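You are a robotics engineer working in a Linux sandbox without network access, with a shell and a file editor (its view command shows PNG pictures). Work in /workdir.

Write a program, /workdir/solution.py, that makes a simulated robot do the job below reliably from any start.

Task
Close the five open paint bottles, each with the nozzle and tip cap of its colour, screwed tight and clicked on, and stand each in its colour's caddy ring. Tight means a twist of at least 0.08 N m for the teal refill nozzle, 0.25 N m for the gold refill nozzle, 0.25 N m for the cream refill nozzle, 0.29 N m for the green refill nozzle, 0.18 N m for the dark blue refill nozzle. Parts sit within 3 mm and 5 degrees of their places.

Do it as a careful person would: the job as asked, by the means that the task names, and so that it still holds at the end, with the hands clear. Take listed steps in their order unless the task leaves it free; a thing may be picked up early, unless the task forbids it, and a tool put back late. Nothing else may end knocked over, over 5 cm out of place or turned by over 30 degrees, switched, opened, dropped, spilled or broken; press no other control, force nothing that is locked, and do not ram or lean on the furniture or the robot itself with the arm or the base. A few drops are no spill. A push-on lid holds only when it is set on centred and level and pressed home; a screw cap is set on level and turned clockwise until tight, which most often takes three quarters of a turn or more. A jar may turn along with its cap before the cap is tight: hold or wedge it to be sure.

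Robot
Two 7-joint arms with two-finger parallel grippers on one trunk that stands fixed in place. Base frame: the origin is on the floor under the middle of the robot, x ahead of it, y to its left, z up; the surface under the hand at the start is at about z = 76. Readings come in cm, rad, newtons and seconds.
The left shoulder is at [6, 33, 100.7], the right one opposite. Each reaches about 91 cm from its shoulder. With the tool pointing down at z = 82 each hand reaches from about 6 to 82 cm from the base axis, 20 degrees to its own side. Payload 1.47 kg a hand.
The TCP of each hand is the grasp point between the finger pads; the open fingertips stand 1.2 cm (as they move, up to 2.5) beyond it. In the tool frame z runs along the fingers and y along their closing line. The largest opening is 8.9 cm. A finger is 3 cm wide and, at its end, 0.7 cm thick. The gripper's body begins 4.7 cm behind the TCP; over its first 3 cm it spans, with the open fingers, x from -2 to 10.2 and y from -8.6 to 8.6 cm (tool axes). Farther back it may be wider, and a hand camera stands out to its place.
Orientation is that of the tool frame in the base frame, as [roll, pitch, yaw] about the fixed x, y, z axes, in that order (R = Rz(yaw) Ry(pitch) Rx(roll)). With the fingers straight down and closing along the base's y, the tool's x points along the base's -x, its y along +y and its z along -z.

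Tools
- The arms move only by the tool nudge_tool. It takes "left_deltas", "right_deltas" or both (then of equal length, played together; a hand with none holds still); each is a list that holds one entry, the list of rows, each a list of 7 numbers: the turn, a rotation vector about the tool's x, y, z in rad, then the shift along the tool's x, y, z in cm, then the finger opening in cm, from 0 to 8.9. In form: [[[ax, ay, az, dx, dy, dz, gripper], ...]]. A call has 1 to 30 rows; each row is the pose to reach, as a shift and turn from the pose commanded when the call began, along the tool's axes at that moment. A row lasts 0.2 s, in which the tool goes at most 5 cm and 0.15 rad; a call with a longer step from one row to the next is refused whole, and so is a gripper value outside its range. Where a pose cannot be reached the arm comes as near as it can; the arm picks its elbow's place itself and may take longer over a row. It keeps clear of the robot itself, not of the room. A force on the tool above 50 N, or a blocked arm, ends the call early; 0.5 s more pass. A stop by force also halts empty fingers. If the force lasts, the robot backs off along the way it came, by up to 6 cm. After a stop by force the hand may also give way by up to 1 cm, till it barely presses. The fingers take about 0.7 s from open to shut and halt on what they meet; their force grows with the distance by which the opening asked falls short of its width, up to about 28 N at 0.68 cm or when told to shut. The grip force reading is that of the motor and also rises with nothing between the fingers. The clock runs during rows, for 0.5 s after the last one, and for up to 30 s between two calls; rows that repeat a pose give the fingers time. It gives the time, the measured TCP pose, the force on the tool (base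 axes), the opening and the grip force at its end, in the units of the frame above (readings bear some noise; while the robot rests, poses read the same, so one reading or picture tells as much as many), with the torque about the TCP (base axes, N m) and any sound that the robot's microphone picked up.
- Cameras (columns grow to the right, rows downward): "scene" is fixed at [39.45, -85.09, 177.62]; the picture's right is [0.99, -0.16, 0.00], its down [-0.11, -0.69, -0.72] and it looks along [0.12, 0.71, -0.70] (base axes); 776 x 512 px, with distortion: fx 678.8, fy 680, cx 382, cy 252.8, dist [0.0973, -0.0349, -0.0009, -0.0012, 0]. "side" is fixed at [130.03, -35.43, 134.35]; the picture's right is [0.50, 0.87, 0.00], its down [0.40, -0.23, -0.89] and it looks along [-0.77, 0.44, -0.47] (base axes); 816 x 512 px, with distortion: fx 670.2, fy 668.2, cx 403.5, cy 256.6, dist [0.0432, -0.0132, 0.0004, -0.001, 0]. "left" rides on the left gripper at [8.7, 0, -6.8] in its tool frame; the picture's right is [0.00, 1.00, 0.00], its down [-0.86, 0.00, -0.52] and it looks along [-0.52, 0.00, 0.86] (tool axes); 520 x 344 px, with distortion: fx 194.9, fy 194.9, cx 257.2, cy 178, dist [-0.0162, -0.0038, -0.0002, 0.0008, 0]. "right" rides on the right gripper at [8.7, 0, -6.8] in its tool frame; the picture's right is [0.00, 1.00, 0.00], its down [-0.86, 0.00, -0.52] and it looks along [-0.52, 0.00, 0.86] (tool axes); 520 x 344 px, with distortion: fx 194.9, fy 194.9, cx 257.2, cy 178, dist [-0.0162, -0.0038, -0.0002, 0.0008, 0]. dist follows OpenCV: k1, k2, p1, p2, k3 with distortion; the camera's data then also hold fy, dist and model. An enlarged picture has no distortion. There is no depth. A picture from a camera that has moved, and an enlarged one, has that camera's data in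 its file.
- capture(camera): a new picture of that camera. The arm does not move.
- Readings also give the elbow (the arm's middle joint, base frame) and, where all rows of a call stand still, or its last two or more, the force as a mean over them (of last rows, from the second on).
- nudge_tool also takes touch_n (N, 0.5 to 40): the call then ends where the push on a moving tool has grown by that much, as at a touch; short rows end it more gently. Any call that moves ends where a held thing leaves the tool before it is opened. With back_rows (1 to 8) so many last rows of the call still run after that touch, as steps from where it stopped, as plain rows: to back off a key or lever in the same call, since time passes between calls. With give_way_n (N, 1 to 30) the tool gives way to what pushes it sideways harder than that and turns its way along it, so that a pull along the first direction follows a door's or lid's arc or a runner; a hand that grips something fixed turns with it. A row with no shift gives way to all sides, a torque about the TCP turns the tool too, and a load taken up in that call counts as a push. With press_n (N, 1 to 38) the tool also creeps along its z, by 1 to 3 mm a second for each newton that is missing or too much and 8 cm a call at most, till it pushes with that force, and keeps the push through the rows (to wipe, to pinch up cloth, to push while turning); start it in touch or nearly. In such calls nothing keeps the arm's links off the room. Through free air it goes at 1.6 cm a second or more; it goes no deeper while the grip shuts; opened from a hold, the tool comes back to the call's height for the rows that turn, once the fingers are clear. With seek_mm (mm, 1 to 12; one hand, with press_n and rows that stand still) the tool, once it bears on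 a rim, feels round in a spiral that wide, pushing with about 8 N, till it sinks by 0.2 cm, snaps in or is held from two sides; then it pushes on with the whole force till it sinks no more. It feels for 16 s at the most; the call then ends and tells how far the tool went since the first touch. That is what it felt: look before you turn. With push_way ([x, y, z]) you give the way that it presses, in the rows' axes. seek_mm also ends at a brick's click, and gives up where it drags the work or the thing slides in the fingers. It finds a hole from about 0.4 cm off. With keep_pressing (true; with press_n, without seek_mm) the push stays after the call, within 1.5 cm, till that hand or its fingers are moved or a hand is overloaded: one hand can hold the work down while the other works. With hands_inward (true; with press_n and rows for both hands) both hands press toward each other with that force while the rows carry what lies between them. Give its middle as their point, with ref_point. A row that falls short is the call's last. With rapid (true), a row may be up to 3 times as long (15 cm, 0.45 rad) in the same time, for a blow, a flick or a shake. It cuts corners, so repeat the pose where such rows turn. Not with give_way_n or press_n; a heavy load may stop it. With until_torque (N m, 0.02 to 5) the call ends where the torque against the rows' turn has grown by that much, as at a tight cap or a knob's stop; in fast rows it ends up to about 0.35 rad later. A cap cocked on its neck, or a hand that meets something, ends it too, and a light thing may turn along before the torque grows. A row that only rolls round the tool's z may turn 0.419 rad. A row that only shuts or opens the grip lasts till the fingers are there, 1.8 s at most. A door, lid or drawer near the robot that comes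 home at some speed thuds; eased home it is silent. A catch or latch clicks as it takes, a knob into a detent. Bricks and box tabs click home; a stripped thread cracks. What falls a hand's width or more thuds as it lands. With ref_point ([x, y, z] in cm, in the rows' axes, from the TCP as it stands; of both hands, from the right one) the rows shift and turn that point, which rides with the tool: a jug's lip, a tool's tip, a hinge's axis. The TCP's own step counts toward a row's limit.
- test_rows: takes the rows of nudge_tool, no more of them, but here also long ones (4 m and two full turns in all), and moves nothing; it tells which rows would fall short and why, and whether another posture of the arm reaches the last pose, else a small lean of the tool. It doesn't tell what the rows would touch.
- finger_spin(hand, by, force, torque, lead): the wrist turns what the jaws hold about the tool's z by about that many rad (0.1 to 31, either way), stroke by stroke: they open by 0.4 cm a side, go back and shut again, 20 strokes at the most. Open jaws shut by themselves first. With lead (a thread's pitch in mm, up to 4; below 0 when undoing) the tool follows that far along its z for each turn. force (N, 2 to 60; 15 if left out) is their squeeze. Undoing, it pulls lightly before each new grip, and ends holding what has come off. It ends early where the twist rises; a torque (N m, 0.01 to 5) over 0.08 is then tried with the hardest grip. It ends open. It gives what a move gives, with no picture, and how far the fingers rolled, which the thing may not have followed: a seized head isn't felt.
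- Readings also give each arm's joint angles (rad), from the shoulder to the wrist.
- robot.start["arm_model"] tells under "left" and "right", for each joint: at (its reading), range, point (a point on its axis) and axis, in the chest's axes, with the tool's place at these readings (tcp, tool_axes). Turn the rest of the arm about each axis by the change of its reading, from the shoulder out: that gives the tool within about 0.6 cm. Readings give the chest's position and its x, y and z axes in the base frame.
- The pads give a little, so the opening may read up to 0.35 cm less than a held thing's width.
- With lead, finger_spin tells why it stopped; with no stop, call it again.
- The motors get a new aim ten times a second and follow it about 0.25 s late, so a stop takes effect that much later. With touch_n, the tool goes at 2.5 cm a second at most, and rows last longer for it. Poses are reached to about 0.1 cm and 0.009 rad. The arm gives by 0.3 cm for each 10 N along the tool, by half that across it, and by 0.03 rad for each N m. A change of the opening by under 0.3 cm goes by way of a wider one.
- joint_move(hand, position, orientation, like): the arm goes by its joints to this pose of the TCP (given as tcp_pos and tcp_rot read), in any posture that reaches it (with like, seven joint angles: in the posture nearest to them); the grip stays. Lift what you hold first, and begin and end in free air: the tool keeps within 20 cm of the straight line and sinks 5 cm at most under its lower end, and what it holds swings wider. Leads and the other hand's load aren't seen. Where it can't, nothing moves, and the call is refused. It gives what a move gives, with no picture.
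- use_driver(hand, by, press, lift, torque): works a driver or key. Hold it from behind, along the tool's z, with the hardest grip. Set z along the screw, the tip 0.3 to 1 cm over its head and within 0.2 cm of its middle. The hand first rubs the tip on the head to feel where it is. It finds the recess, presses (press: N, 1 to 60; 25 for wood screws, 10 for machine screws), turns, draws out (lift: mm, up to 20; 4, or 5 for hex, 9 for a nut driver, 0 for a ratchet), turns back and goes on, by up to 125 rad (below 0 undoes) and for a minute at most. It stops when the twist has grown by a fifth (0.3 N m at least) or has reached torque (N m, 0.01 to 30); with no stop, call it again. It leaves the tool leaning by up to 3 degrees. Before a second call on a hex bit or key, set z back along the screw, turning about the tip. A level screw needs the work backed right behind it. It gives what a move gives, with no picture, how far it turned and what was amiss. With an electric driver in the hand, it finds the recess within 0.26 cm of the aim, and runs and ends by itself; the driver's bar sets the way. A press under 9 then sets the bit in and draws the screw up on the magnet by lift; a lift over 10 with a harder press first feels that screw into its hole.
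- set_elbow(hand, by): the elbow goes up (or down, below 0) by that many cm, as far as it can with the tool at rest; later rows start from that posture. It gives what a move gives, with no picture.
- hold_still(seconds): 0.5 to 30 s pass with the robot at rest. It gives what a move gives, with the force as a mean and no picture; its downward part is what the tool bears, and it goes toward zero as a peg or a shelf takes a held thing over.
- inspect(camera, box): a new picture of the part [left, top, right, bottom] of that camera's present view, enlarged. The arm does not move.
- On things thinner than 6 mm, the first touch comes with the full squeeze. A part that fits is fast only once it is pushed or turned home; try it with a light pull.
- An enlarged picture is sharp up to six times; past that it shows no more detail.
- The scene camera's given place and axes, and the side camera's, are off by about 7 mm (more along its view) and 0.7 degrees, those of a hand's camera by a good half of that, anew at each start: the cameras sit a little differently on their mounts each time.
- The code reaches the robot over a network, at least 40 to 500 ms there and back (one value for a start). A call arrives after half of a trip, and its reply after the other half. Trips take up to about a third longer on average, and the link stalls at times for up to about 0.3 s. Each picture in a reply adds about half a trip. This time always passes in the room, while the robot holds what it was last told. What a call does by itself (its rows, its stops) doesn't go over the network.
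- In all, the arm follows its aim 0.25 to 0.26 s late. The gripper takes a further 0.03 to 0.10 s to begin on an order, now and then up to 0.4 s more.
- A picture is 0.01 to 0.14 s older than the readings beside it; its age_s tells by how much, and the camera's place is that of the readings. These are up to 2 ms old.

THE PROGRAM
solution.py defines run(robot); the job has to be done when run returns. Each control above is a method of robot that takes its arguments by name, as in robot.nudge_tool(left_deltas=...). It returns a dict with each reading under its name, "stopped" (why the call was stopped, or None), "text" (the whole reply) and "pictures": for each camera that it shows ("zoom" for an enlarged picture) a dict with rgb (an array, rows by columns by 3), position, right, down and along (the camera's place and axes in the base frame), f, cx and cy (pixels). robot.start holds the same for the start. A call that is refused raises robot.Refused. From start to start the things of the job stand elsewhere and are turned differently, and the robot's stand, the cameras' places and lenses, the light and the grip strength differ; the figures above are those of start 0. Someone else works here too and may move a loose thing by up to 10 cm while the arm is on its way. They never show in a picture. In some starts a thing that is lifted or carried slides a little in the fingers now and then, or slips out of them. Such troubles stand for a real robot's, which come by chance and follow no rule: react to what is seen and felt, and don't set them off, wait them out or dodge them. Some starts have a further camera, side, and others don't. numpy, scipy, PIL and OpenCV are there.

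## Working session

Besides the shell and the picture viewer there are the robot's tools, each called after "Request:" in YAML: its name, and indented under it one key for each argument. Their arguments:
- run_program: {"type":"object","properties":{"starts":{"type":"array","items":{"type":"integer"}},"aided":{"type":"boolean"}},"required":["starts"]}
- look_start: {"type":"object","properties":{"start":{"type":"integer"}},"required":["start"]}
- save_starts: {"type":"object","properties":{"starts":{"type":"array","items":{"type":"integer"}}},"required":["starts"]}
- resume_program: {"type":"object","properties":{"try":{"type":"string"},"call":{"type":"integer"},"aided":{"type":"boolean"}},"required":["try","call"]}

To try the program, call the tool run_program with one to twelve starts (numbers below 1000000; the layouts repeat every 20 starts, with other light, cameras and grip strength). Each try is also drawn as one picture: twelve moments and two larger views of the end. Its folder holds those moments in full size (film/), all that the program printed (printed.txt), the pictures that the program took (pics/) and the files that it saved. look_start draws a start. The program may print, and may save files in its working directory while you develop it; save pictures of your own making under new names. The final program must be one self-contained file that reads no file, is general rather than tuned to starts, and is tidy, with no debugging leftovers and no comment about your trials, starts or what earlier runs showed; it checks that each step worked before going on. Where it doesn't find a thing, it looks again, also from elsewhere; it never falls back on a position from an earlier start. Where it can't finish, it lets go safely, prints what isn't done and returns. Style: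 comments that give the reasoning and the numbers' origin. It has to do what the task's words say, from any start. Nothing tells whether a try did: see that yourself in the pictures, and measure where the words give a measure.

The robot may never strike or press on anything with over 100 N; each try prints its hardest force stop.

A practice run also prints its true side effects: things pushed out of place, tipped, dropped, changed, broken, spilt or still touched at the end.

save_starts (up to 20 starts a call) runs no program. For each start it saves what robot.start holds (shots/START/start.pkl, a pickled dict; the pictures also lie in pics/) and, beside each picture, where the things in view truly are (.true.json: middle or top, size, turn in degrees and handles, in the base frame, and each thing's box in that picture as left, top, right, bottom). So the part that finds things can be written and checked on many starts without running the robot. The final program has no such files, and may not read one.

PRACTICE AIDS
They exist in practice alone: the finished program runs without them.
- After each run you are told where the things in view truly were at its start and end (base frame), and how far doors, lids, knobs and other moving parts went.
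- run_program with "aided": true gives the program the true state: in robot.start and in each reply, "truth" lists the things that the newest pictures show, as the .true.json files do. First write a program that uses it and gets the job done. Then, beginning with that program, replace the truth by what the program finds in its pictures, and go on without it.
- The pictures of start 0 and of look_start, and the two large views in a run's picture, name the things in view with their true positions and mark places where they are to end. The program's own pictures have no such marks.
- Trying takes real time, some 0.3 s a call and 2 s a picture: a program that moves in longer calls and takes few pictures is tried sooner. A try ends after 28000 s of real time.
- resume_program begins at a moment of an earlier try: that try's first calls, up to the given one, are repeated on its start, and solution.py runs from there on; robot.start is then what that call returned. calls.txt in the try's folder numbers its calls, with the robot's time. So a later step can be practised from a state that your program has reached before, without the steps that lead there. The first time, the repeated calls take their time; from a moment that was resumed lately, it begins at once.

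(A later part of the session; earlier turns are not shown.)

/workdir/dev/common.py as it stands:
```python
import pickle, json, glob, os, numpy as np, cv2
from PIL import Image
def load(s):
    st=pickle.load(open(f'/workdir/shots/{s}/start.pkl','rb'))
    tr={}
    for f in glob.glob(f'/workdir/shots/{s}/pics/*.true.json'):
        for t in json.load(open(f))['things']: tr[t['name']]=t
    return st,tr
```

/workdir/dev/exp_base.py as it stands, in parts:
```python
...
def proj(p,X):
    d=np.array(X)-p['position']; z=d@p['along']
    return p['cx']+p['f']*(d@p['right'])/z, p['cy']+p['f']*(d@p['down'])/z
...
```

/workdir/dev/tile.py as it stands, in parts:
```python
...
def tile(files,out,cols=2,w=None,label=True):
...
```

Request:
run_program:
  starts: [100,101,102,103,104,108,110,112,114,115,116,117]
  aided: true

```text
start 100: the program ran to its end; ended at 37 s after 51 calls; force stops 0; side effects: none; picture: runs/008_start100/film.png
truly, at the start (base frame, cm): bottle caddy middle [69.4, 15.6, 79.0], turned 105.0 degrees; teal refill bottle middle [56.0, 22.1, 82.9], turned -92.0 degrees; gold refill bottle middle [64.5, 53.0, 82.9], turned -89.0 degrees; cream refill bottle middle [72.3, 37.0, 82.9], turned 41.0 degrees; green refill bottle middle [44.6, 27.9, 82.9], turned 81.0 degrees; dark blue refill bottle middle [43.5, 38.3, 82.9], turned -29.0 degrees; teal refill nozzle middle [42.0, 0.9, 78.9], turned -135.0 degrees; teal tip cap middle [46.2, -27.2, 77.1], turned 78.0 degrees; gold refill nozzle middle [65.9, -17.1, 78.9], turned -105.0 degrees; gold tip cap middle [53.9, -13.6, 77.9], turned 42.0 degrees; cream refill nozzle middle [72.1, -13.1, 78.9], turned -113.0 degrees; cream tip cap middle [42.8, -24.3, 77.1],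 turned 93.0 degrees; green refill nozzle middle [56.1, -18.0, 78.9], turned -137.0 degrees; green tip cap middle [48.1, 21.7, 77.9], turned -177.0 degrees; dark blue refill nozzle middle [58.7, 13.7, 78.9], turned 145.0 degrees; dark blue tip cap middle [47.0, 1.2, 78.7], turned -12.0 degrees
truly, at the end (base frame, cm): bottle caddy middle [69.4, 15.6, 79.0], turned 105.0 degrees; teal refill bottle middle [56.0, 22.1, 82.9], turned -92.0 degrees; gold refill bottle middle [64.5, 53.0, 82.9], turned -89.0 degrees; cream refill bottle middle [72.3, 37.0, 82.9], turned 41.0 degrees; green refill bottle middle [44.6, 27.9, 82.9], turned 81.0 degrees; dark blue refill bottle middle [43.5, 38.3, 82.9], turned -29.0 degrees; teal refill nozzle middle [42.0, 0.9, 78.9], turned -135.0 degrees; teal tip cap middle [46.2, -27.2, 77.1], turned 78.0 degrees; gold refill nozzle middle [65.9, -17.1, 78.9], turned -105.0 degrees; gold tip cap middle [53.9, -13.6, 77.9], turned 42.0 degrees; cream refill nozzle middle [72.1, -13.1, 78.9], turned -113.0 degrees; cream tip cap middle [42.8, -24.3, 77.1], turned 93.0 degrees; green refill nozzle middle [56.1, -18.0, 78.9], turned -137.0 degrees; green tip cap middle [48.1, 21.7, 77.9], turned -177.0 degrees; dark blue refill nozzle middle [58.7, 13.7, 78.9], turned 145.0 degrees; dark blue tip cap middle [47.0, 1.2, 78.7], turned -12.0 degrees
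real 98.55362629890442

start 101: the program ran to its end; ended at 48 s after 51 calls; force stops 0; side effects: none; picture: runs/008_start101/film.png
truly, at the start (base frame, cm): bottle caddy middle [63.0, 5.0, 79.0], turned -90.0 degrees; teal refill bottle middle [52.0, 16.6, 82.9], turned 17.0 degrees; gold refill bottle middle [65.0, 49.2, 78.2], turned 167.0 degrees; cream refill bottle middle [69.4, 35.9, 82.9], turned -94.0 degrees; green refill bottle middle [38.1, 16.9, 82.9], turned 77.0 degrees; dark blue refill bottle middle [46.8, 30.8, 82.9], turned 154.0 degrees; teal refill nozzle middle [51.0, -14.6, 78.9], turned -170.0 degrees; teal tip cap middle [54.0, -2.8, 77.9], turned 161.0 degrees; gold refill nozzle middle [71.8, 7.1, 78.1], turned 86.0 degrees; gold tip cap middle [38.2, 1.9, 77.9], turned -41.0 degrees; cream refill nozzle middle [59.3, -27.1, 78.9], turned -36.0 degrees; cream tip cap middle [43.7, -17.7, 78.7], turned 18.0 degrees; green refill nozzle middle [55.3, -9.4, 78.9], turned -4.0 degrees; green tip cap middle [34.7, -8.8, 77.1], turned -9.0 degrees; dark blue refill nozzle middle [51.0, -24.8, 78.9], turned -121.0 degrees; dark blue tip cap middle [48.4, -9.5, 77.9], turned -171.0 degrees
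truly, at the end (base frame, cm): bottle caddy middle [63.0, 5.0, 79.0], turned -90.0 degrees; teal refill bottle middle [52.0, 16.6, 82.9], turned 17.0 degrees; gold refill bottle middle [65.0, 49.2, 78.2], turned 167.0 degrees; cream refill bottle middle [69.4, 35.9, 82.9], turned -94.0 degrees; green refill bottle middle [38.1, 16.9, 82.9], turned 77.0 degrees; dark blue refill bottle middle [46.8, 30.8, 82.9], turned 154.0 degrees; teal refill nozzle middle [51.0, -14.6, 78.9], turned -170.0 degrees; teal tip cap middle [54.0, -2.8, 77.9], turned 161.0 degrees; gold refill nozzle middle [71.8, 7.1, 78.1], turned 86.0 degrees; gold tip cap middle [38.2, 1.9, 77.9], turned -41.0 degrees; cream refill nozzle middle [59.3, -27.1, 78.9], turned -36.0 degrees; cream tip cap middle [43.7, -17.7, 78.7], turned 18.0 degrees; green refill nozzle middle [55.3, -9.4, 78.9], turned -4.0 degrees; green tip cap middle [34.7, -8.8, 77.1], turned -9.0 degrees; dark blue refill nozzle middle [51.0, -24.8, 78.9], turned -121.0 degrees; dark blue tip cap middle [48.4, -9.5, 77.9], turned -171.0 degrees
real 104.84492444992065

start 102: the program ran to its end; ended at 44 s after 51 calls; force stops 0; side effects: none; picture: runs/008_start102/film.png
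truly, at the start (base frame, cm): bottle caddy middle [66.5, 11.0, 79.0], turned 99.0 degrees; teal refill bottle middle [40.7, 18.2, 82.9], turned -76.0 degrees; gold refill bottle middle [69.9, 47.2, 82.9], turned -82.0 degrees; cream refill bottle middle [62.9, 48.5, 82.9], turned 131.0 degrees; green refill bottle middle [54.8, 19.3, 82.9], turned -139.0 degrees; dark blue refill bottle middle [48.0, 58.4, 78.2], turned 177.0 degrees; teal refill nozzle middle [47.0, -36.4, 78.1], turned 76.0 degrees; teal tip cap middle [41.0, -10.0, 77.9], turned 73.0 degrees; gold refill nozzle middle [75.7, -15.8, 76.9], turned -139.0 degrees; gold tip cap middle [50.3, -14.1, 77.9], turned 7.0 degrees; cream refill nozzle middle [63.4, -14.7, 78.9], turned -92.0 degrees; cream tip cap middle [49.7, -32.1, 77.1], turned -127.0 degrees; green refill nozzle middle [48.5, 4.0, 78.9], turned 114.0 degrees; green tip cap middle [46.7, -31.6, 77.1], turned -148.0 degrees; dark blue refill nozzle middle [56.7, -29.9, 78.1], turned -79.0 degrees; dark blue tip cap middle [51.6, -8.6, 77.9], turned 148.0 degrees
truly, at the end (base frame, cm): bottle caddy middle [66.5, 11.0, 79.0], turned 99.0 degrees; teal refill bottle middle [40.7, 18.2, 82.9], turned -76.0 degrees; gold refill bottle middle [69.9, 47.2, 82.9], turned -82.0 degrees; cream refill bottle middle [62.9, 48.5, 82.9], turned 131.0 degrees; green refill bottle middle [54.8, 19.3, 82.9], turned -139.0 degrees; dark blue refill bottle middle [48.0, 58.4, 78.2], turned 177.0 degrees; teal refill nozzle middle [47.0, -36.4, 78.1], turned 76.0 degrees; teal tip cap middle [41.0, -10.0, 77.9], turned 73.0 degrees; gold refill nozzle middle [75.7, -15.8, 76.9], turned -139.0 degrees; gold tip cap middle [50.3, -14.1, 77.9],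 turned 7.0 degrees; cream refill nozzle middle [63.4, -14.7, 78.9], turned -92.0 degrees; cream tip cap middle [49.7, -32.1, 77.1], turned -127.0 degrees; green refill nozzle middle [48.5, 4.0, 78.9], turned 114.0 degrees; green tip cap middle [46.7, -31.6, 77.1], turned -148.0 degrees; dark blue refill nozzle middle [56.7, -29.9, 78.1], turned -79.0 degrees; dark blue tip cap middle [51.6, -8.6, 77.9], turned 148.0 degrees
real 101.02557253837585

start 103: the program ran to its end; ended at 36 s after 51 calls; force stops 0; side effects: none; picture: runs/008_start103/film.png
truly, at the start (base frame, cm): bottle caddy middle [68.6, 10.9, 79.0], turned -92.0 degrees; teal refill bottle middle [59.6, 17.6, 82.9], turned 154.0 degrees; gold refill bottle middle [72.3, 44.5, 82.9], turned 111.0 degrees; cream refill bottle middle [66.0, 33.0, 82.9], turned 152.0 degrees; green refill bottle middle [44.3, 14.4, 82.9], turned 10.0 degrees; dark blue refill bottle middle [54.2, 26.7, 82.9], turned 142.0 degrees; teal refill nozzle middle [55.6, -3.9, 78.9], turned -143.0 degrees; teal tip cap middle [56.5, -15.0, 77.9], turned 105.0 degrees; gold refill nozzle middle [73.1, -16.9, 78.9], turned -103.0 degrees; gold tip cap middle [53.7, 5.3, 77.9], turned 93.0 degrees; cream refill nozzle middle [81.3, 3.5, 76.9], turned -111.0 degrees; cream tip cap middle [56.9, -23.0, 77.9], turned -130.0 degrees; green refill nozzle middle [44.2, -0.7, 78.9], turned -8.0 degrees; green tip cap middle [56.8, 5.2, 77.9], turned 19.0 degrees; dark blue refill nozzle middle [40.0, -15.4, 78.1], turned -160.0 degrees; dark blue tip cap middle [47.9, -17.9, 78.7], turned 89.0 degrees
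truly, at the end (base frame, cm): bottle caddy middle [68.6, 10.9, 79.0], turned -92.0 degrees; teal refill bottle middle [59.6, 17.6, 82.9], turned 154.0 degrees; gold refill bottle middle [72.3, 44.5, 82.9], turned 111.0 degrees; cream refill bottle middle [66.0, 33.0, 82.9], turned 152.0 degrees; green refill bottle middle [44.3, 14.4, 82.9], turned 10.0 degrees; dark blue refill bottle middle [54.2, 26.7, 82.9], turned 142.0 degrees; teal refill nozzle middle [55.6, -3.9, 78.9], turned -143.0 degrees; teal tip cap middle [56.5, -15.0, 77.9], turned 105.0 degrees; gold refill nozzle middle [73.1, -16.9, 78.9], turned -103.0 degrees; gold tip cap middle [53.7, 5.3, 77.9], turned 93.0 degrees; cream refill nozzle middle [81.3, 3.5, 76.9], turned -111.0 degrees; cream tip cap middle [56.9, -23.0, 77.9], turned -130.0 degrees; green refill nozzle middle [44.2, -0.7, 78.9], turned -8.0 degrees; green tip cap middle [56.8, 5.2, 77.9], turned 19.0 degrees; dark blue refill nozzle middle [40.0, -15.4, 78.1], turned -160.0 degrees; dark blue tip cap middle [47.9, -17.9, 78.7], turned 89.0 degrees
real 94.69930267333984

start 104: the program ran to its end; ended at 46 s after 51 calls; force stops 0; side effects: none; picture: runs/008_start104/film.png
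truly, at the start (base frame, cm): bottle caddy middle [73.0, 15.0, 79.0], turned -90.0 degrees; teal refill bottle middle [61.4, 47.0, 82.9], turned 157.0 degrees; gold refill bottle middle [76.8, 44.3, 82.9], turned 105.0 degrees; cream refill bottle middle [82.1, 26.6, 82.6], turned -78.0 degrees; green refill bottle middle [68.2, 47.3, 82.9], turned 9.0 degrees; dark blue refill bottle middle [64.8, 22.7, 82.9], turned -146.0 degrees; teal refill nozzle middle [62.5, 2.0, 78.9], turned 109.0 degrees; teal tip cap middle [50.4, -6.3, 77.9], turned 51.0 degrees; gold refill nozzle middle [68.3, -25.4, 78.1], turned 99.0 degrees; gold tip cap middle [64.7, 16.2, 77.9], turned -174.0 degrees; cream refill nozzle middle [77.3, -18.9, 78.9], turned -114.0 degrees; cream tip cap middle [52.5, 13.5, 77.9], turned -3.0 degrees; green refill nozzle middle [61.5, 10.6, 78.9], turned 155.0 degrees; green tip cap middle [55.4, -25.1, 77.1], turned 81.0 degrees; dark blue refill nozzle middle [47.5, 10.5, 78.9], turned -129.0 degrees; dark blue tip cap middle [48.9, 4.3, 77.9], turned 4.0 degrees
truly, at the end (base frame, cm): bottle caddy middle [73.0, 15.0, 79.0], turned -90.0 degrees; teal refill bottle middle [61.4, 47.0, 82.9], turned 157.0 degrees; gold refill bottle middle [76.8, 44.3, 82.9], turned 105.0 degrees; cream refill bottle middle [82.1, 26.6, 82.6], turned -78.0 degrees; green refill bottle middle [68.2, 47.3, 82.9], turned 9.0 degrees; dark blue refill bottle middle [64.8, 22.7, 82.9], turned -146.0 degrees; teal refill nozzle middle [62.5, 2.0, 78.9], turned 109.0 degrees; teal tip cap middle [50.4, -6.3, 77.9], turned 51.0 degrees; gold refill nozzle middle [68.3, -25.4, 78.1], turned 99.0 degrees; gold tip cap middle [64.7, 16.2, 77.9], turned -174.0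 degrees; cream refill nozzle middle [77.3, -18.9, 78.9], turned -114.0 degrees; cream tip cap middle [52.5, 13.5, 77.9], turned -3.0 degrees; green refill nozzle middle [61.5, 10.6, 78.9], turned 155.0 degrees; green tip cap middle [55.4, -25.1, 77.1], turned 81.0 degrees; dark blue refill nozzle middle [47.5, 10.5, 78.9], turned -129.0 degrees; dark blue tip cap middle [48.9, 4.3, 77.9], turned 4.0 degrees
real 101.55257654190063

start 108: the program ran to its end; ended at 36 s after 51 calls; force stops 0; side effects: none; picture: runs/008_start108/film.png
truly, at the start (base frame, cm): bottle caddy middle [63.0, -5.0, 79.0], turned -90.0 degrees; teal refill bottle middle [51.7, 0.2, 82.9], turned 133.0 degrees; gold refill bottle middle [59.7, 31.4, 82.9], turned 69.0 degrees; cream refill bottle middle [67.4, 24.0, 82.9], turned -123.0 degrees; green refill bottle middle [46.1, 21.6, 82.9], turned -168.0 degrees; dark blue refill bottle middle [38.1, 16.1, 82.9], turned -73.0 degrees; teal refill nozzle middle [50.3, -9.3, 78.9], turned 38.0 degrees; teal tip cap middle [54.4, -8.3, 77.9], turned 84.0 degrees; gold refill nozzle middle [62.3, -48.9, 76.9], turned -9.0 degrees; gold tip cap middle [34.8, -20.3, 77.1], turned -96.0 degrees; cream refill nozzle middle [65.7, -29.8, 78.9], turned -57.0 degrees; cream tip cap middle [43.1, -13.4, 77.9], turned 158.0 degrees; green refill nozzle middle [54.6, -21.8, 78.9], turned -87.0 degrees; green tip cap middle [54.7, -43.7, 77.1], turned 156.0 degrees; dark blue refill nozzle middle [35.7, -11.5, 78.1], turned 155.0 degrees; dark blue tip cap middle [56.6, -37.2, 77.9], turned 0.0 degrees
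truly, at the end (base frame, cm): bottle caddy middle [63.0, -5.0, 79.0], turned -90.0 degrees; teal refill bottle middle [51.7, 0.2, 82.9], turned 133.0 degrees; gold refill bottle middle [59.7, 31.4, 82.9], turned 69.0 degrees; cream refill bottle middle [67.4, 24.0, 82.9], turned -123.0 degrees; green refill bottle middle [46.1, 21.6, 82.9], turned -168.0 degrees; dark blue refill bottle middle [38.1, 16.1, 82.9], turned -73.0 degrees; teal refill nozzle middle [50.3, -9.3, 78.9], turned 38.0 degrees; teal tip cap middle [54.4, -8.3, 77.9], turned 84.0 degrees; gold refill nozzle middle [62.3, -48.9, 76.9], turned -9.0 degrees; gold tip cap middle [34.8, -20.3, 77.1], turned -96.0 degrees; cream refill nozzle middle [65.7, -29.8, 78.9], turned -57.0 degrees; cream tip cap middle [43.1, -13.4, 77.9], turned 158.0 degrees; green refill nozzle middle [54.6, -21.8, 78.9], turned -87.0 degrees; green tip cap middle [54.7, -43.7, 77.1], turned 156.0 degrees; dark blue refill nozzle middle [35.7, -11.5, 78.1], turned 155.0 degrees; dark blue tip cap middle [56.6, -37.2, 77.9], turned 0.0 degrees
real 70.34985089302063

start 110: the program ran to its end; ended at 42 s after 51 calls; force stops 0; side effects: none; picture: runs/008_start110/film.png
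truly, at the start (base frame, cm): bottle caddy middle [67.8, -9.3, 79.0], turned -85.0 degrees; teal refill bottle middle [58.1, 32.1, 82.9], turned -174.0 degrees; gold refill bottle middle [71.7, 22.7, 82.9], turned 26.0 degrees; cream refill bottle middle [70.7, 31.0, 82.9], turned 53.0 degrees; green refill bottle middle [46.2, 4.5, 82.9], turned 35.0 degrees; dark blue refill bottle middle [43.7, 25.9, 82.9], turned -141.0 degrees; teal refill nozzle middle [53.0, -8.5, 78.9], turned -172.0 degrees; teal tip cap middle [41.6, -32.0, 77.9], turned -19.0 degrees; gold refill nozzle middle [68.1, -43.2, 78.9], turned -7.0 degrees; gold tip cap middle [59.2, -39.5, 77.9], turned -2.0 degrees; cream refill nozzle middle [71.2, -37.4, 78.9], turned 9.0 degrees; cream tip cap middle [43.8, -29.5, 77.9], turned -173.0 degrees; green refill nozzle middle [57.4, -17.2, 78.9], turned -127.0 degrees; green tip cap middle [48.1, -14.6, 77.9], turned -47.0 degrees; dark blue refill nozzle middle [48.4, -4.0, 78.9], turned 118.0 degrees; dark blue tip cap middle [59.3, -44.7, 76.6], turned 179.0 degrees
truly, at the end (base frame, cm): bottle caddy middle [67.8, -9.3, 79.0], turned -85.0 degrees; teal refill bottle middle [58.1, 32.1, 82.9], turned -174.0 degrees; gold refill bottle middle [71.7, 22.7, 82.9], turned 26.0 degrees; cream refill bottle middle [70.7, 31.0, 82.9], turned 53.0 degrees; green refill bottle middle [46.2, 4.5, 82.9], turned 35.0 degrees; dark blue refill bottle middle [43.7, 25.9, 82.9], turned -141.0 degrees; teal refill nozzle middle [53.0, -8.5, 78.9], turned -172.0 degrees; teal tip cap middle [41.6, -32.0, 77.9], turned -19.0 degrees; gold refill nozzle middle [68.1, -43.2, 78.9], turned -7.0 degrees; gold tip cap middle [59.2, -39.5, 77.9], turned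 -2.0 degrees; cream refill nozzle middle [71.2, -37.4, 78.9], turned 9.0 degrees; cream tip cap middle [43.8, -29.5, 77.9], turned -173.0 degrees; green refill nozzle middle [57.4, -17.2, 78.9], turned -127.0 degrees; green tip cap middle [48.1, -14.6, 77.9], turned -47.0 degrees; dark blue refill nozzle middle [48.4, -4.0, 78.9], turned 118.0 degrees; dark blue tip cap middle [59.3, -44.7, 76.6], turned 179.0 degrees
real 96.0093424320221

start 112: the program ran to its end; ended at 37 s after 51 calls; force stops 0; side effects: none; picture: runs/008_start112/film.png
truly, at the start (base frame, cm): bottle caddy middle [64.1, -5.2, 79.0], turned -91.0 degrees; teal refill bottle middle [56.0, 25.6, 82.9], turned -81.0 degrees; gold refill bottle middle [65.3, 30.9, 82.9], turned -82.0 degrees; cream refill bottle middle [69.3, 23.7, 82.9], turned -30.0 degrees; green refill bottle middle [48.3, 29.3, 82.9], turned 147.0 degrees; dark blue refill bottle middle [55.7, -7.5, 82.9], turned -94.0 degrees; teal refill nozzle middle [34.3, -34.1, 78.1], turned 73.0 degrees; teal tip cap middle [49.3, -3.1, 77.9], turned 118.0 degrees; gold refill nozzle middle [65.3, -33.3, 78.9], turned -167.0 degrees; gold tip cap middle [43.9, 6.3, 77.9], turned 74.0 degrees; cream refill nozzle middle [76.8, -11.2, 76.9], turned -84.0 degrees; cream tip cap middle [55.5, -38.3, 77.9], turned 61.0 degrees; green refill nozzle middle [49.2, -39.1, 78.9], turned -77.0 degrees; green tip cap middle [56.5, 1.2, 77.9], turned 92.0 degrees; dark blue refill nozzle middle [50.8, -16.6, 78.9], turned -134.0 degrees; dark blue tip cap middle [38.4, -29.0, 77.9], turned -144.0 degrees
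truly, at the end (base frame, cm): bottle caddy middle [64.1, -5.2, 79.0], turned -91.0 degrees; teal refill bottle middle [56.0, 25.6, 82.9], turned -81.0 degrees; gold refill bottle middle [65.3, 30.9, 82.9], turned -82.0 degrees; cream refill bottle middle [69.3, 23.7, 82.9], turned -30.0 degrees; green refill bottle middle [48.3, 29.3, 82.9], turned 147.0 degrees; dark blue refill bottle middle [55.7, -7.5, 82.9], turned -94.0 degrees; teal refill nozzle middle [34.3, -34.1, 78.1], turned 73.0 degrees; teal tip cap middle [49.3, -3.1, 77.9], turned 118.0 degrees; gold refill nozzle middle [65.3, -33.3, 78.9], turned -167.0 degrees; gold tip cap middle [43.9, 6.3, 77.9], turned 74.0 degrees; cream refill nozzle middle [76.8, -11.2, 76.9], turned -84.0 degrees; cream tip cap middle [55.5, -38.3, 77.9], turned 61.0 degrees; green refill nozzle middle [49.2, -39.1, 78.9], turned -77.0 degrees; green tip cap middle [56.5, 1.2, 77.9], turned 92.0 degrees; dark blue refill nozzle middle [50.8, -16.6, 78.9], turned -134.0 degrees; dark blue tip cap middle [38.4, -29.0, 77.9], turned -144.0 degrees
real 72.06938791275024

start 114: the program ran to its end; ended at 49 s after 51 calls; force stops 0; side effects: none; picture: runs/008_start114/film.png
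truly, at the start (base frame, cm): bottle caddy middle [73.8, -1.4, 79.0], turned 89.0 degrees; teal refill bottle middle [49.5, 47.8, 78.2], turned -175.0 degrees; gold refill bottle middle [69.7, 29.5, 82.9], turned -36.0 degrees; cream refill bottle middle [68.7, 44.2, 78.2], turned 166.0 degrees; green refill bottle middle [42.9, 9.9, 82.9], turned -34.0 degrees; dark blue refill bottle middle [48.6, 19.8, 82.9], turned 159.0 degrees; teal refill nozzle middle [62.7, -22.3, 78.9], turned -9.0 degrees; teal tip cap middle [56.2, -16.1, 77.9], turned 21.0 degrees; gold refill nozzle middle [67.0, -43.6, 76.9], turned 51.0 degrees; gold tip cap middle [49.7, 12.1, 77.9], turned -128.0 degrees; cream refill nozzle middle [69.1, -32.5, 78.9], turned -44.0 degrees; cream tip cap middle [43.4, -32.1, 77.9], turned -135.0 degrees; green refill nozzle middle [62.4, 9.9, 78.9], turned -2.0 degrees; green tip cap middle [50.7, -9.9, 77.9], turned 149.0 degrees; dark blue refill nozzle middle [45.5, -6.0, 78.9], turned -170.0 degrees; dark blue tip cap middle [54.3, -12.8, 77.9], turned -11.0 degrees
truly, at the end (base frame, cm): bottle caddy middle [73.8, -1.4, 79.0], turned 89.0 degrees; teal refill bottle middle [49.5, 47.8, 78.2], turned -175.0 degrees; gold refill bottle middle [69.7, 29.5, 82.9], turned -36.0 degrees; cream refill bottle middle [68.7, 44.2, 78.2], turned 166.0 degrees; green refill bottle middle [42.9, 9.9, 82.9], turned -34.0 degrees; dark blue refill bottle middle [48.6, 19.8, 82.9], turned 159.0 degrees; teal refill nozzle middle [62.7, -22.3, 78.9], turned -9.0 degrees; teal tip cap middle [56.2, -16.1, 77.9], turned 21.0 degrees; gold refill nozzle middle [67.0, -43.6, 76.9], turned 51.0 degrees; gold tip cap middle [49.7, 12.1, 77.9], turned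 -128.0 degrees; cream refill nozzle middle [69.1, -32.5, 78.9], turned -44.0 degrees; cream tip cap middle [43.4, -32.1, 77.9], turned -135.0 degrees; green refill nozzle middle [62.4, 9.9, 78.9], turned -2.0 degrees; green tip cap middle [50.7, -9.9, 77.9], turned 149.0 degrees; dark blue refill nozzle middle [45.5, -6.0, 78.9], turned -170.0 degrees; dark blue tip cap middle [54.3, -12.8, 77.9], turned -11.0 degrees
real 78.44751906394958

start 115: the program ran to its end; ended at 43 s after 51 calls; force stops 0; side effects: none; picture: runs/008_start115/film.png
truly, at the start (base frame, cm): bottle caddy middle [68.0, 0.0, 79.0], turned -90.0 degrees; teal refill bottle middle [50.0, 9.4, 82.9], turned -43.0 degrees; gold refill bottle middle [76.9, 26.3, 82.6], turned 178.0 degrees; cream refill bottle middle [64.7, 31.0, 82.9], turned -164.0 degrees; green refill bottle middle [59.1, 14.0, 82.9], turned -167.0 degrees; dark blue refill bottle middle [51.1, 46.4, 78.2], turned -180.0 degrees; teal refill nozzle middle [58.1, -34.0, 78.9], turned -118.0 degrees; teal tip cap middle [58.4, -39.1, 77.1], turned 89.0 degrees; gold refill nozzle middle [74.9, -27.5, 78.9], turned -4.0 degrees; gold tip cap middle [44.3, 13.4, 77.9], turned -101.0 degrees; cream refill nozzle middle [66.9, -20.4, 78.9], turned 25.0 degrees; cream tip cap middle [55.2, -2.8, 77.9], turned -90.0 degrees; green refill nozzle middle [63.4, -33.5, 78.9], turned 119.0 degrees; green tip cap middle [52.4, -3.4, 77.9], turned 57.0 degrees; dark blue refill nozzle middle [56.4, -25.8, 78.9], turned 94.0 degrees; dark blue tip cap middle [59.6, -9.9, 77.9], turned 163.0 degrees
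truly, at the end (base frame, cm): bottle caddy middle [68.0, 0.0, 79.0], turned -90.0 degrees; teal refill bottle middle [50.0, 9.4, 82.9], turned -43.0 degrees; gold refill bottle middle [76.9, 26.3, 82.6], turned 178.0 degrees; cream refill bottle middle [64.7, 31.0, 82.9], turned -164.0 degrees; green refill bottle middle [59.1, 14.0, 82.9], turned -167.0 degrees; dark blue refill bottle middle [51.1, 46.4, 78.2], turned -180.0 degrees; teal refill nozzle middle [58.1, -34.0, 78.9], turned -118.0 degrees; teal tip cap middle [58.4, -39.1, 77.1], turned 89.0 degrees; gold refill nozzle middle [74.9, -27.5, 78.9], turned -4.0 degrees; gold tip cap middle [44.3, 13.4, 77.9], turned -101.0 degrees; cream refill nozzle middle [66.9, -20.4, 78.9], turned 25.0 degrees; cream tip cap middle [55.2, -2.8, 77.9], turned -90.0 degrees; green refill nozzle middle [63.4, -33.5, 78.9], turned 119.0 degrees; green tip cap middle [52.4, -3.4, 77.9], turned 57.0 degrees; dark blue refill nozzle middle [56.4, -25.8, 78.9], turned 94.0 degrees; dark blue tip cap middle [59.6, -9.9, 77.9], turned 163.0 degrees
real 97.41536283493042

start 116: the program ran to its end; ended at 42 s after 51 calls; force stops 0; side effects: none; picture: runs/008_start116/film.png
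truly, at the start (base frame, cm): bottle caddy middle [58.0, 10.0, 79.0], turned -90.0 degrees; teal refill bottle middle [32.1, 21.5, 82.9], turned 4.0 degrees; gold refill bottle middle [60.9, 32.5, 82.9], turned 133.0 degrees; cream refill bottle middle [66.8, 41.2, 82.6], turned -116.0 degrees; green refill bottle middle [39.4, 22.6, 82.9], turned -65.0 degrees; dark blue refill bottle middle [32.2, 37.2, 82.9], turned -14.0 degrees; teal refill nozzle middle [35.6, -35.3, 78.1], turned -42.0 degrees; teal tip cap middle [36.0, 8.2, 77.9], turned -69.0 degrees; gold refill nozzle middle [53.1, -21.1, 78.9], turned 4.0 degrees; gold tip cap middle [44.6, 23.9, 77.9], turned -81.0 degrees; cream refill nozzle middle [56.7, -27.1, 78.9], turned -169.0 degrees; cream tip cap middle [33.0, -0.2, 77.9], turned 84.0 degrees; green refill nozzle middle [51.5, -34.1, 78.1], turned -33.0 degrees; green tip cap middle [30.8, -25.4, 77.1], turned 16.0 degrees; dark blue refill nozzle middle [47.6, -6.1, 78.9], turned -65.0 degrees; dark blue tip cap middle [52.4, -14.3, 77.9], turned -152.0 degrees
truly, at the end (base frame, cm): bottle caddy middle [58.0, 10.0, 79.0], turned -90.0 degrees; teal refill bottle middle [32.1, 21.5, 82.9], turned 4.0 degrees; gold refill bottle middle [60.9, 32.5, 82.9], turned 133.0 degrees; cream refill bottle middle [66.8, 41.2, 82.6], turned -116.0 degrees; green refill bottle middle [39.4, 22.6, 82.9], turned -65.0 degrees; dark blue refill bottle middle [32.2, 37.2, 82.9], turned -14.0 degrees; teal refill nozzle middle [35.6, -35.3, 78.1], turned -42.0 degrees; teal tip cap middle [36.0, 8.2, 77.9], turned -69.0 degrees; gold refill nozzle middle [53.1, -21.1, 78.9], turned 4.0 degrees; gold tip cap middle [44.6, 23.9, 77.9], turned -81.0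 degrees; cream refill nozzle middle [56.7, -27.1, 78.9], turned -169.0 degrees; cream tip cap middle [33.0, -0.2, 77.9], turned 84.0 degrees; green refill nozzle middle [51.5, -34.1, 78.1], turned -33.0 degrees; green tip cap middle [30.8, -25.4, 77.1], turned 16.0 degrees; dark blue refill nozzle middle [47.6, -6.1, 78.9], turned -65.0 degrees; dark blue tip cap middle [52.4, -14.3, 77.9], turned -152.0 degrees
real 92.52218341827393

start 117: the program ran to its end; ended at 49 s after 51 calls; force stops 0; side effects: none; picture: runs/008_start117/film.png
truly, at the start (base frame, cm): bottle caddy middle [62.6, 4.1, 79.0], turned -91.0 degrees; teal refill bottle middle [54.4, 17.8, 82.9], turned -165.0 degrees; gold refill bottle middle [63.8, 41.8, 82.9], turned 100.0 degrees; cream refill bottle middle [58.1, 26.2, 82.9], turned -60.0 degrees; green refill bottle middle [46.7, 11.1, 82.9], turned -11.0 degrees; dark blue refill bottle middle [44.4, 2.1, 82.9], turned 5.0 degrees; teal refill nozzle middle [45.7, -4.4, 78.9], turned -32.0 degrees; teal tip cap middle [54.4, -25.2, 77.9], turned 108.0 degrees; gold refill nozzle middle [67.3, -15.9, 78.9], turned -17.0 degrees; gold tip cap middle [36.5, -14.4, 77.9], turned 28.0 degrees; cream refill nozzle middle [70.7, -27.0, 78.4], turned 77.0 degrees; cream tip cap middle [46.8, -22.1, 77.9], turned -176.0 degrees; green refill nozzle middle [56.0, -20.0, 78.9], turned 69.0 degrees; green tip cap middle [40.5, -3.1, 77.9], turned -163.0 degrees; dark blue refill nozzle middle [56.0, -33.6, 78.9], turned -179.0 degrees; dark blue tip cap middle [50.1, -6.7, 77.9], turned 19.0 degrees
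truly, at the end (base frame, cm): bottle caddy middle [62.6, 4.1, 79.0], turned -91.0 degrees; teal refill bottle middle [54.4, 17.8, 82.9], turned -165.0 degrees; gold refill bottle middle [63.8, 41.8, 82.9], turned 100.0 degrees; cream refill bottle middle [58.1, 26.2, 82.9], turned -60.0 degrees; green refill bottle middle [46.7, 11.1, 82.9], turned -11.0 degrees; dark blue refill bottle middle [44.4, 2.1, 82.9], turned 5.0 degrees; teal refill nozzle middle [45.7, -4.4, 78.9], turned -32.0 degrees; teal tip cap middle [54.4, -25.2, 77.9], turned 108.0 degrees; gold refill nozzle middle [67.3, -15.9, 78.9], turned -17.0 degrees; gold tip cap middle [36.5, -14.4, 77.9], turned 28.0 degrees; cream refill nozzle middle [70.7, -27.0, 78.4], turned 77.0 degrees; cream tip cap middle [46.8, -22.1, 77.9], turned -176.0 degrees; green refill nozzle middle [56.0, -20.0, 78.9], turned 69.0 degrees; green tip cap middle [40.5, -3.1, 77.9], turned -163.0 degrees; dark blue refill nozzle middle [56.0, -33.6, 78.9], turned -179.0 degrees; dark blue tip cap middle [50.1, -6.7, 77.9], turned 19.0 degrees
real 83.41622614860535
```

```bash
cd /workdir; head -8 runs/008_start100/log.txt; cat > dev/data.py <<'E'
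import pickle,glob,cv2,numpy as np
from common import load
STARTS=sorted(int(f.split('start')[1].split('/')[0]) for f in glob.glob('/workdir/runs/*/survey.pkl'))
def survey(s):
    P=pickle.load(open(sorted(glob.glob(f'/workdir/runs/*_start{s}/survey.pkl'))[-1],'rb'))
    for p in P: p['rgb']=cv2.imdecode(p['rgb'],1)
    return P,load(s%20)[1]
E
cat > /tmp/a.py <<'E'
import sys; sys.path.insert(0,'dev')
from data import *; from tile import tile
P,tr=survey(101)
Z=[p for p in P if p['zoom']]
print({k:v for k,v in Z[0].items() if k not in('rgb','truth','state')})
tile([p['rgb'][::-1,::-1].copy() for p in Z],'v/a.png',4,420)
E
python /tmp/a.py
```

```text
right 3.6 [0.26 0.64 0.13 0.55 0.26] [-0.44 -0.87 -0.05  2.28 -0.04  1.73 -0.18] [-0.424, -0.876, -0.065, 2.281, -0.047, 1.735, -0.175] [-0.06  0.02  0.02] None
left 6.7 [0.   0.23 0.   0.53 0.  ] [-0.18 -1.03 -0.04  2.53  0.06  1.21 -0.22] [-0.173, -1.028, -0.049, 2.536, 0.049, 1.208, -0.209] [ 0.02  0.02 -0.08] None
left 9.4 [0. 0. 0. 0. 0.] [-0.16 -0.35 -0.02  2.09  0.05  1.1  -0.81] [-0.136, -0.358, -0.04, 2.089, 0.045, 1.101, -0.805] [-0.11 -0.01 -0.04] None
left 11.9 [0. 0. 0. 0. 0.] [-0.06  0.19 -0.    1.45  0.01  1.29  0.29] [-0.117, 0.194, 0.072, 1.452, -0.007, 1.288, 0.304] [-0.04 -0.03  0.  ] None
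left 14.1 [0.03 0.   0.   0.63 0.05] [-0.14  0.5   0.83  1.16 -0.48  1.46  0.09] [-0.12, 0.485, 0.799, 1.169, -0.466, 1.443, 0.082] [-0.05  0.    0.04] None
left 17.4 [0. 0. 0. 0. 0.] [ 0.54 -0.12  0.05  1.85 -0.18  1.15  1.25] [0.524, -0.119, 0.063, 1.852, -0.18, 1.15, 1.248] [ 0.   -0.06 -0.04] None
left 19.3 [0. 0. 0. 0. 0.] [ 0.75 -0.56  0.17  2.27 -0.32  1.13  1.01] [0.719, -0.562, 0.197, 2.272, -0.3, 1.129, 0.986] [ 0.02  0.   -0.02] None
left 21.9 [0.26 0.64 0.13 0.55 0.26] [-0.44 -0.87 -0.05  2.28 -0.04  1.73 -0.18] [-0.428, -0.876, -0.061, 2.283, -0.047, 1.735, -0.171] [-0.05  0.    0.02] None
{'position': array([ 38.96,  38.16, 120.9 ]), 'right': array([ 0.001 , -1.    ,  0.0032]), 'down': array([-9.943e-01, -5.000e-04,  1.065e-01]), 'along': array([-0.1065, -0.0033, -0.9943]), 'f': 365.8, 'cx': 457.5, 'cy': 357.7, 'age_s': 0.051, 'hand': 'left', 'zoom': True}
```

View /workdir/v/a.png

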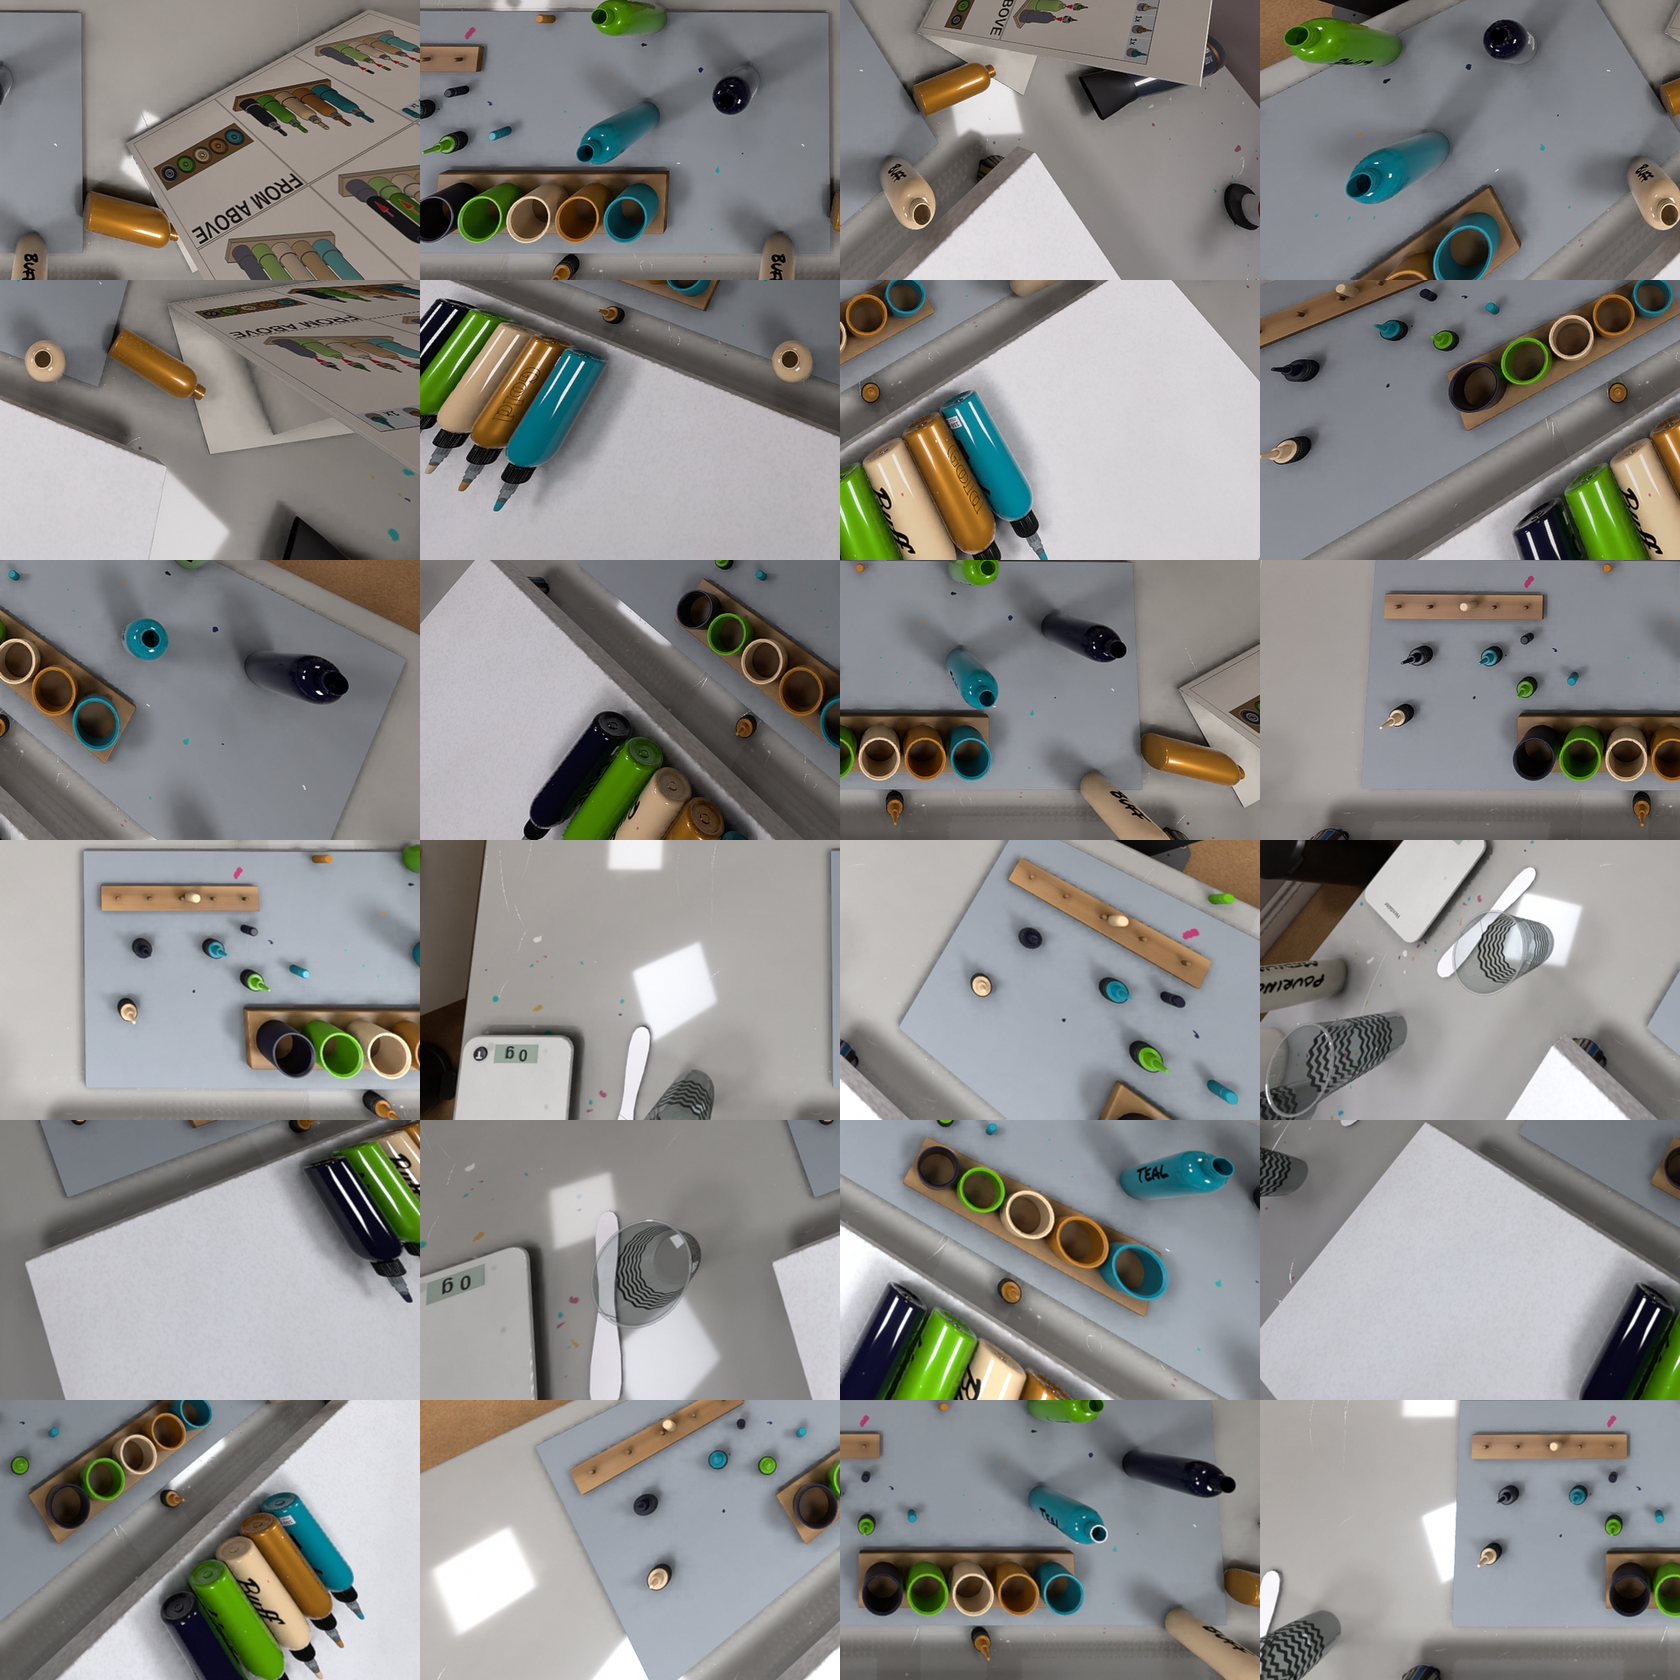

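```bash
cd /workdir; cat > /tmp/a.py <<'E'
import sys; sys.path.insert(0,'dev')
from data import *; from tile import tile; from ortho import proj
import warnings; warnings.simplefilter('ignore')
ims=[]
for s in STARTS:
    P,tr=survey(s); c=tr['bottle caddy']['centre']
    x=np.arange(100,20,-.2); y=np.arange(80,-75,-.2)
    X=np.stack(np.broadcast_arrays(x[:,None],y[None,:],76.8),-1)
    S=[]
    for p in P:
        if p['zoom']: continue
        m=proj(p,X).astype(np.float32)
        im=cv2.remap(p['rgb'],m[...,0],m[...,1],cv2.INTER_LINEAR).astype(np.float16)
        bad=(m[...,0]<0)|(m[...,0]>519)|(m[...,1]<0)|(m[...,1]>205)
        im[bad]=np.nan; S.append(im)
    M=np.nan_to_num(np.nanmedian(np.array(S,np.float32),0)).astype(np.uint8)
    for a in range(-70,80,10): cv2.putText(M,str(a),(int((80-a)*5)-8,395),0,.35,(255,255,0)); cv2.line(M,(int((80-a)*5),375),(int((80-a)*5),385),(255,0,0))
    for a in range(30,100,10): cv2.putText(M,str(a),(8,int((100-a)*5)+4),0,.35,(255,255,0)); cv2.line(M,(0,int((100-a)*5)),(7,int((100-a)*5)),(255,0,0))
    cv2.putText(M,str(s),(700,20),0,.7,(255,0,0)); ims.append(M)
tile(ims,'v/a.png',3,660)
E
python /tmp/a.py
```

```text
(no output)
```

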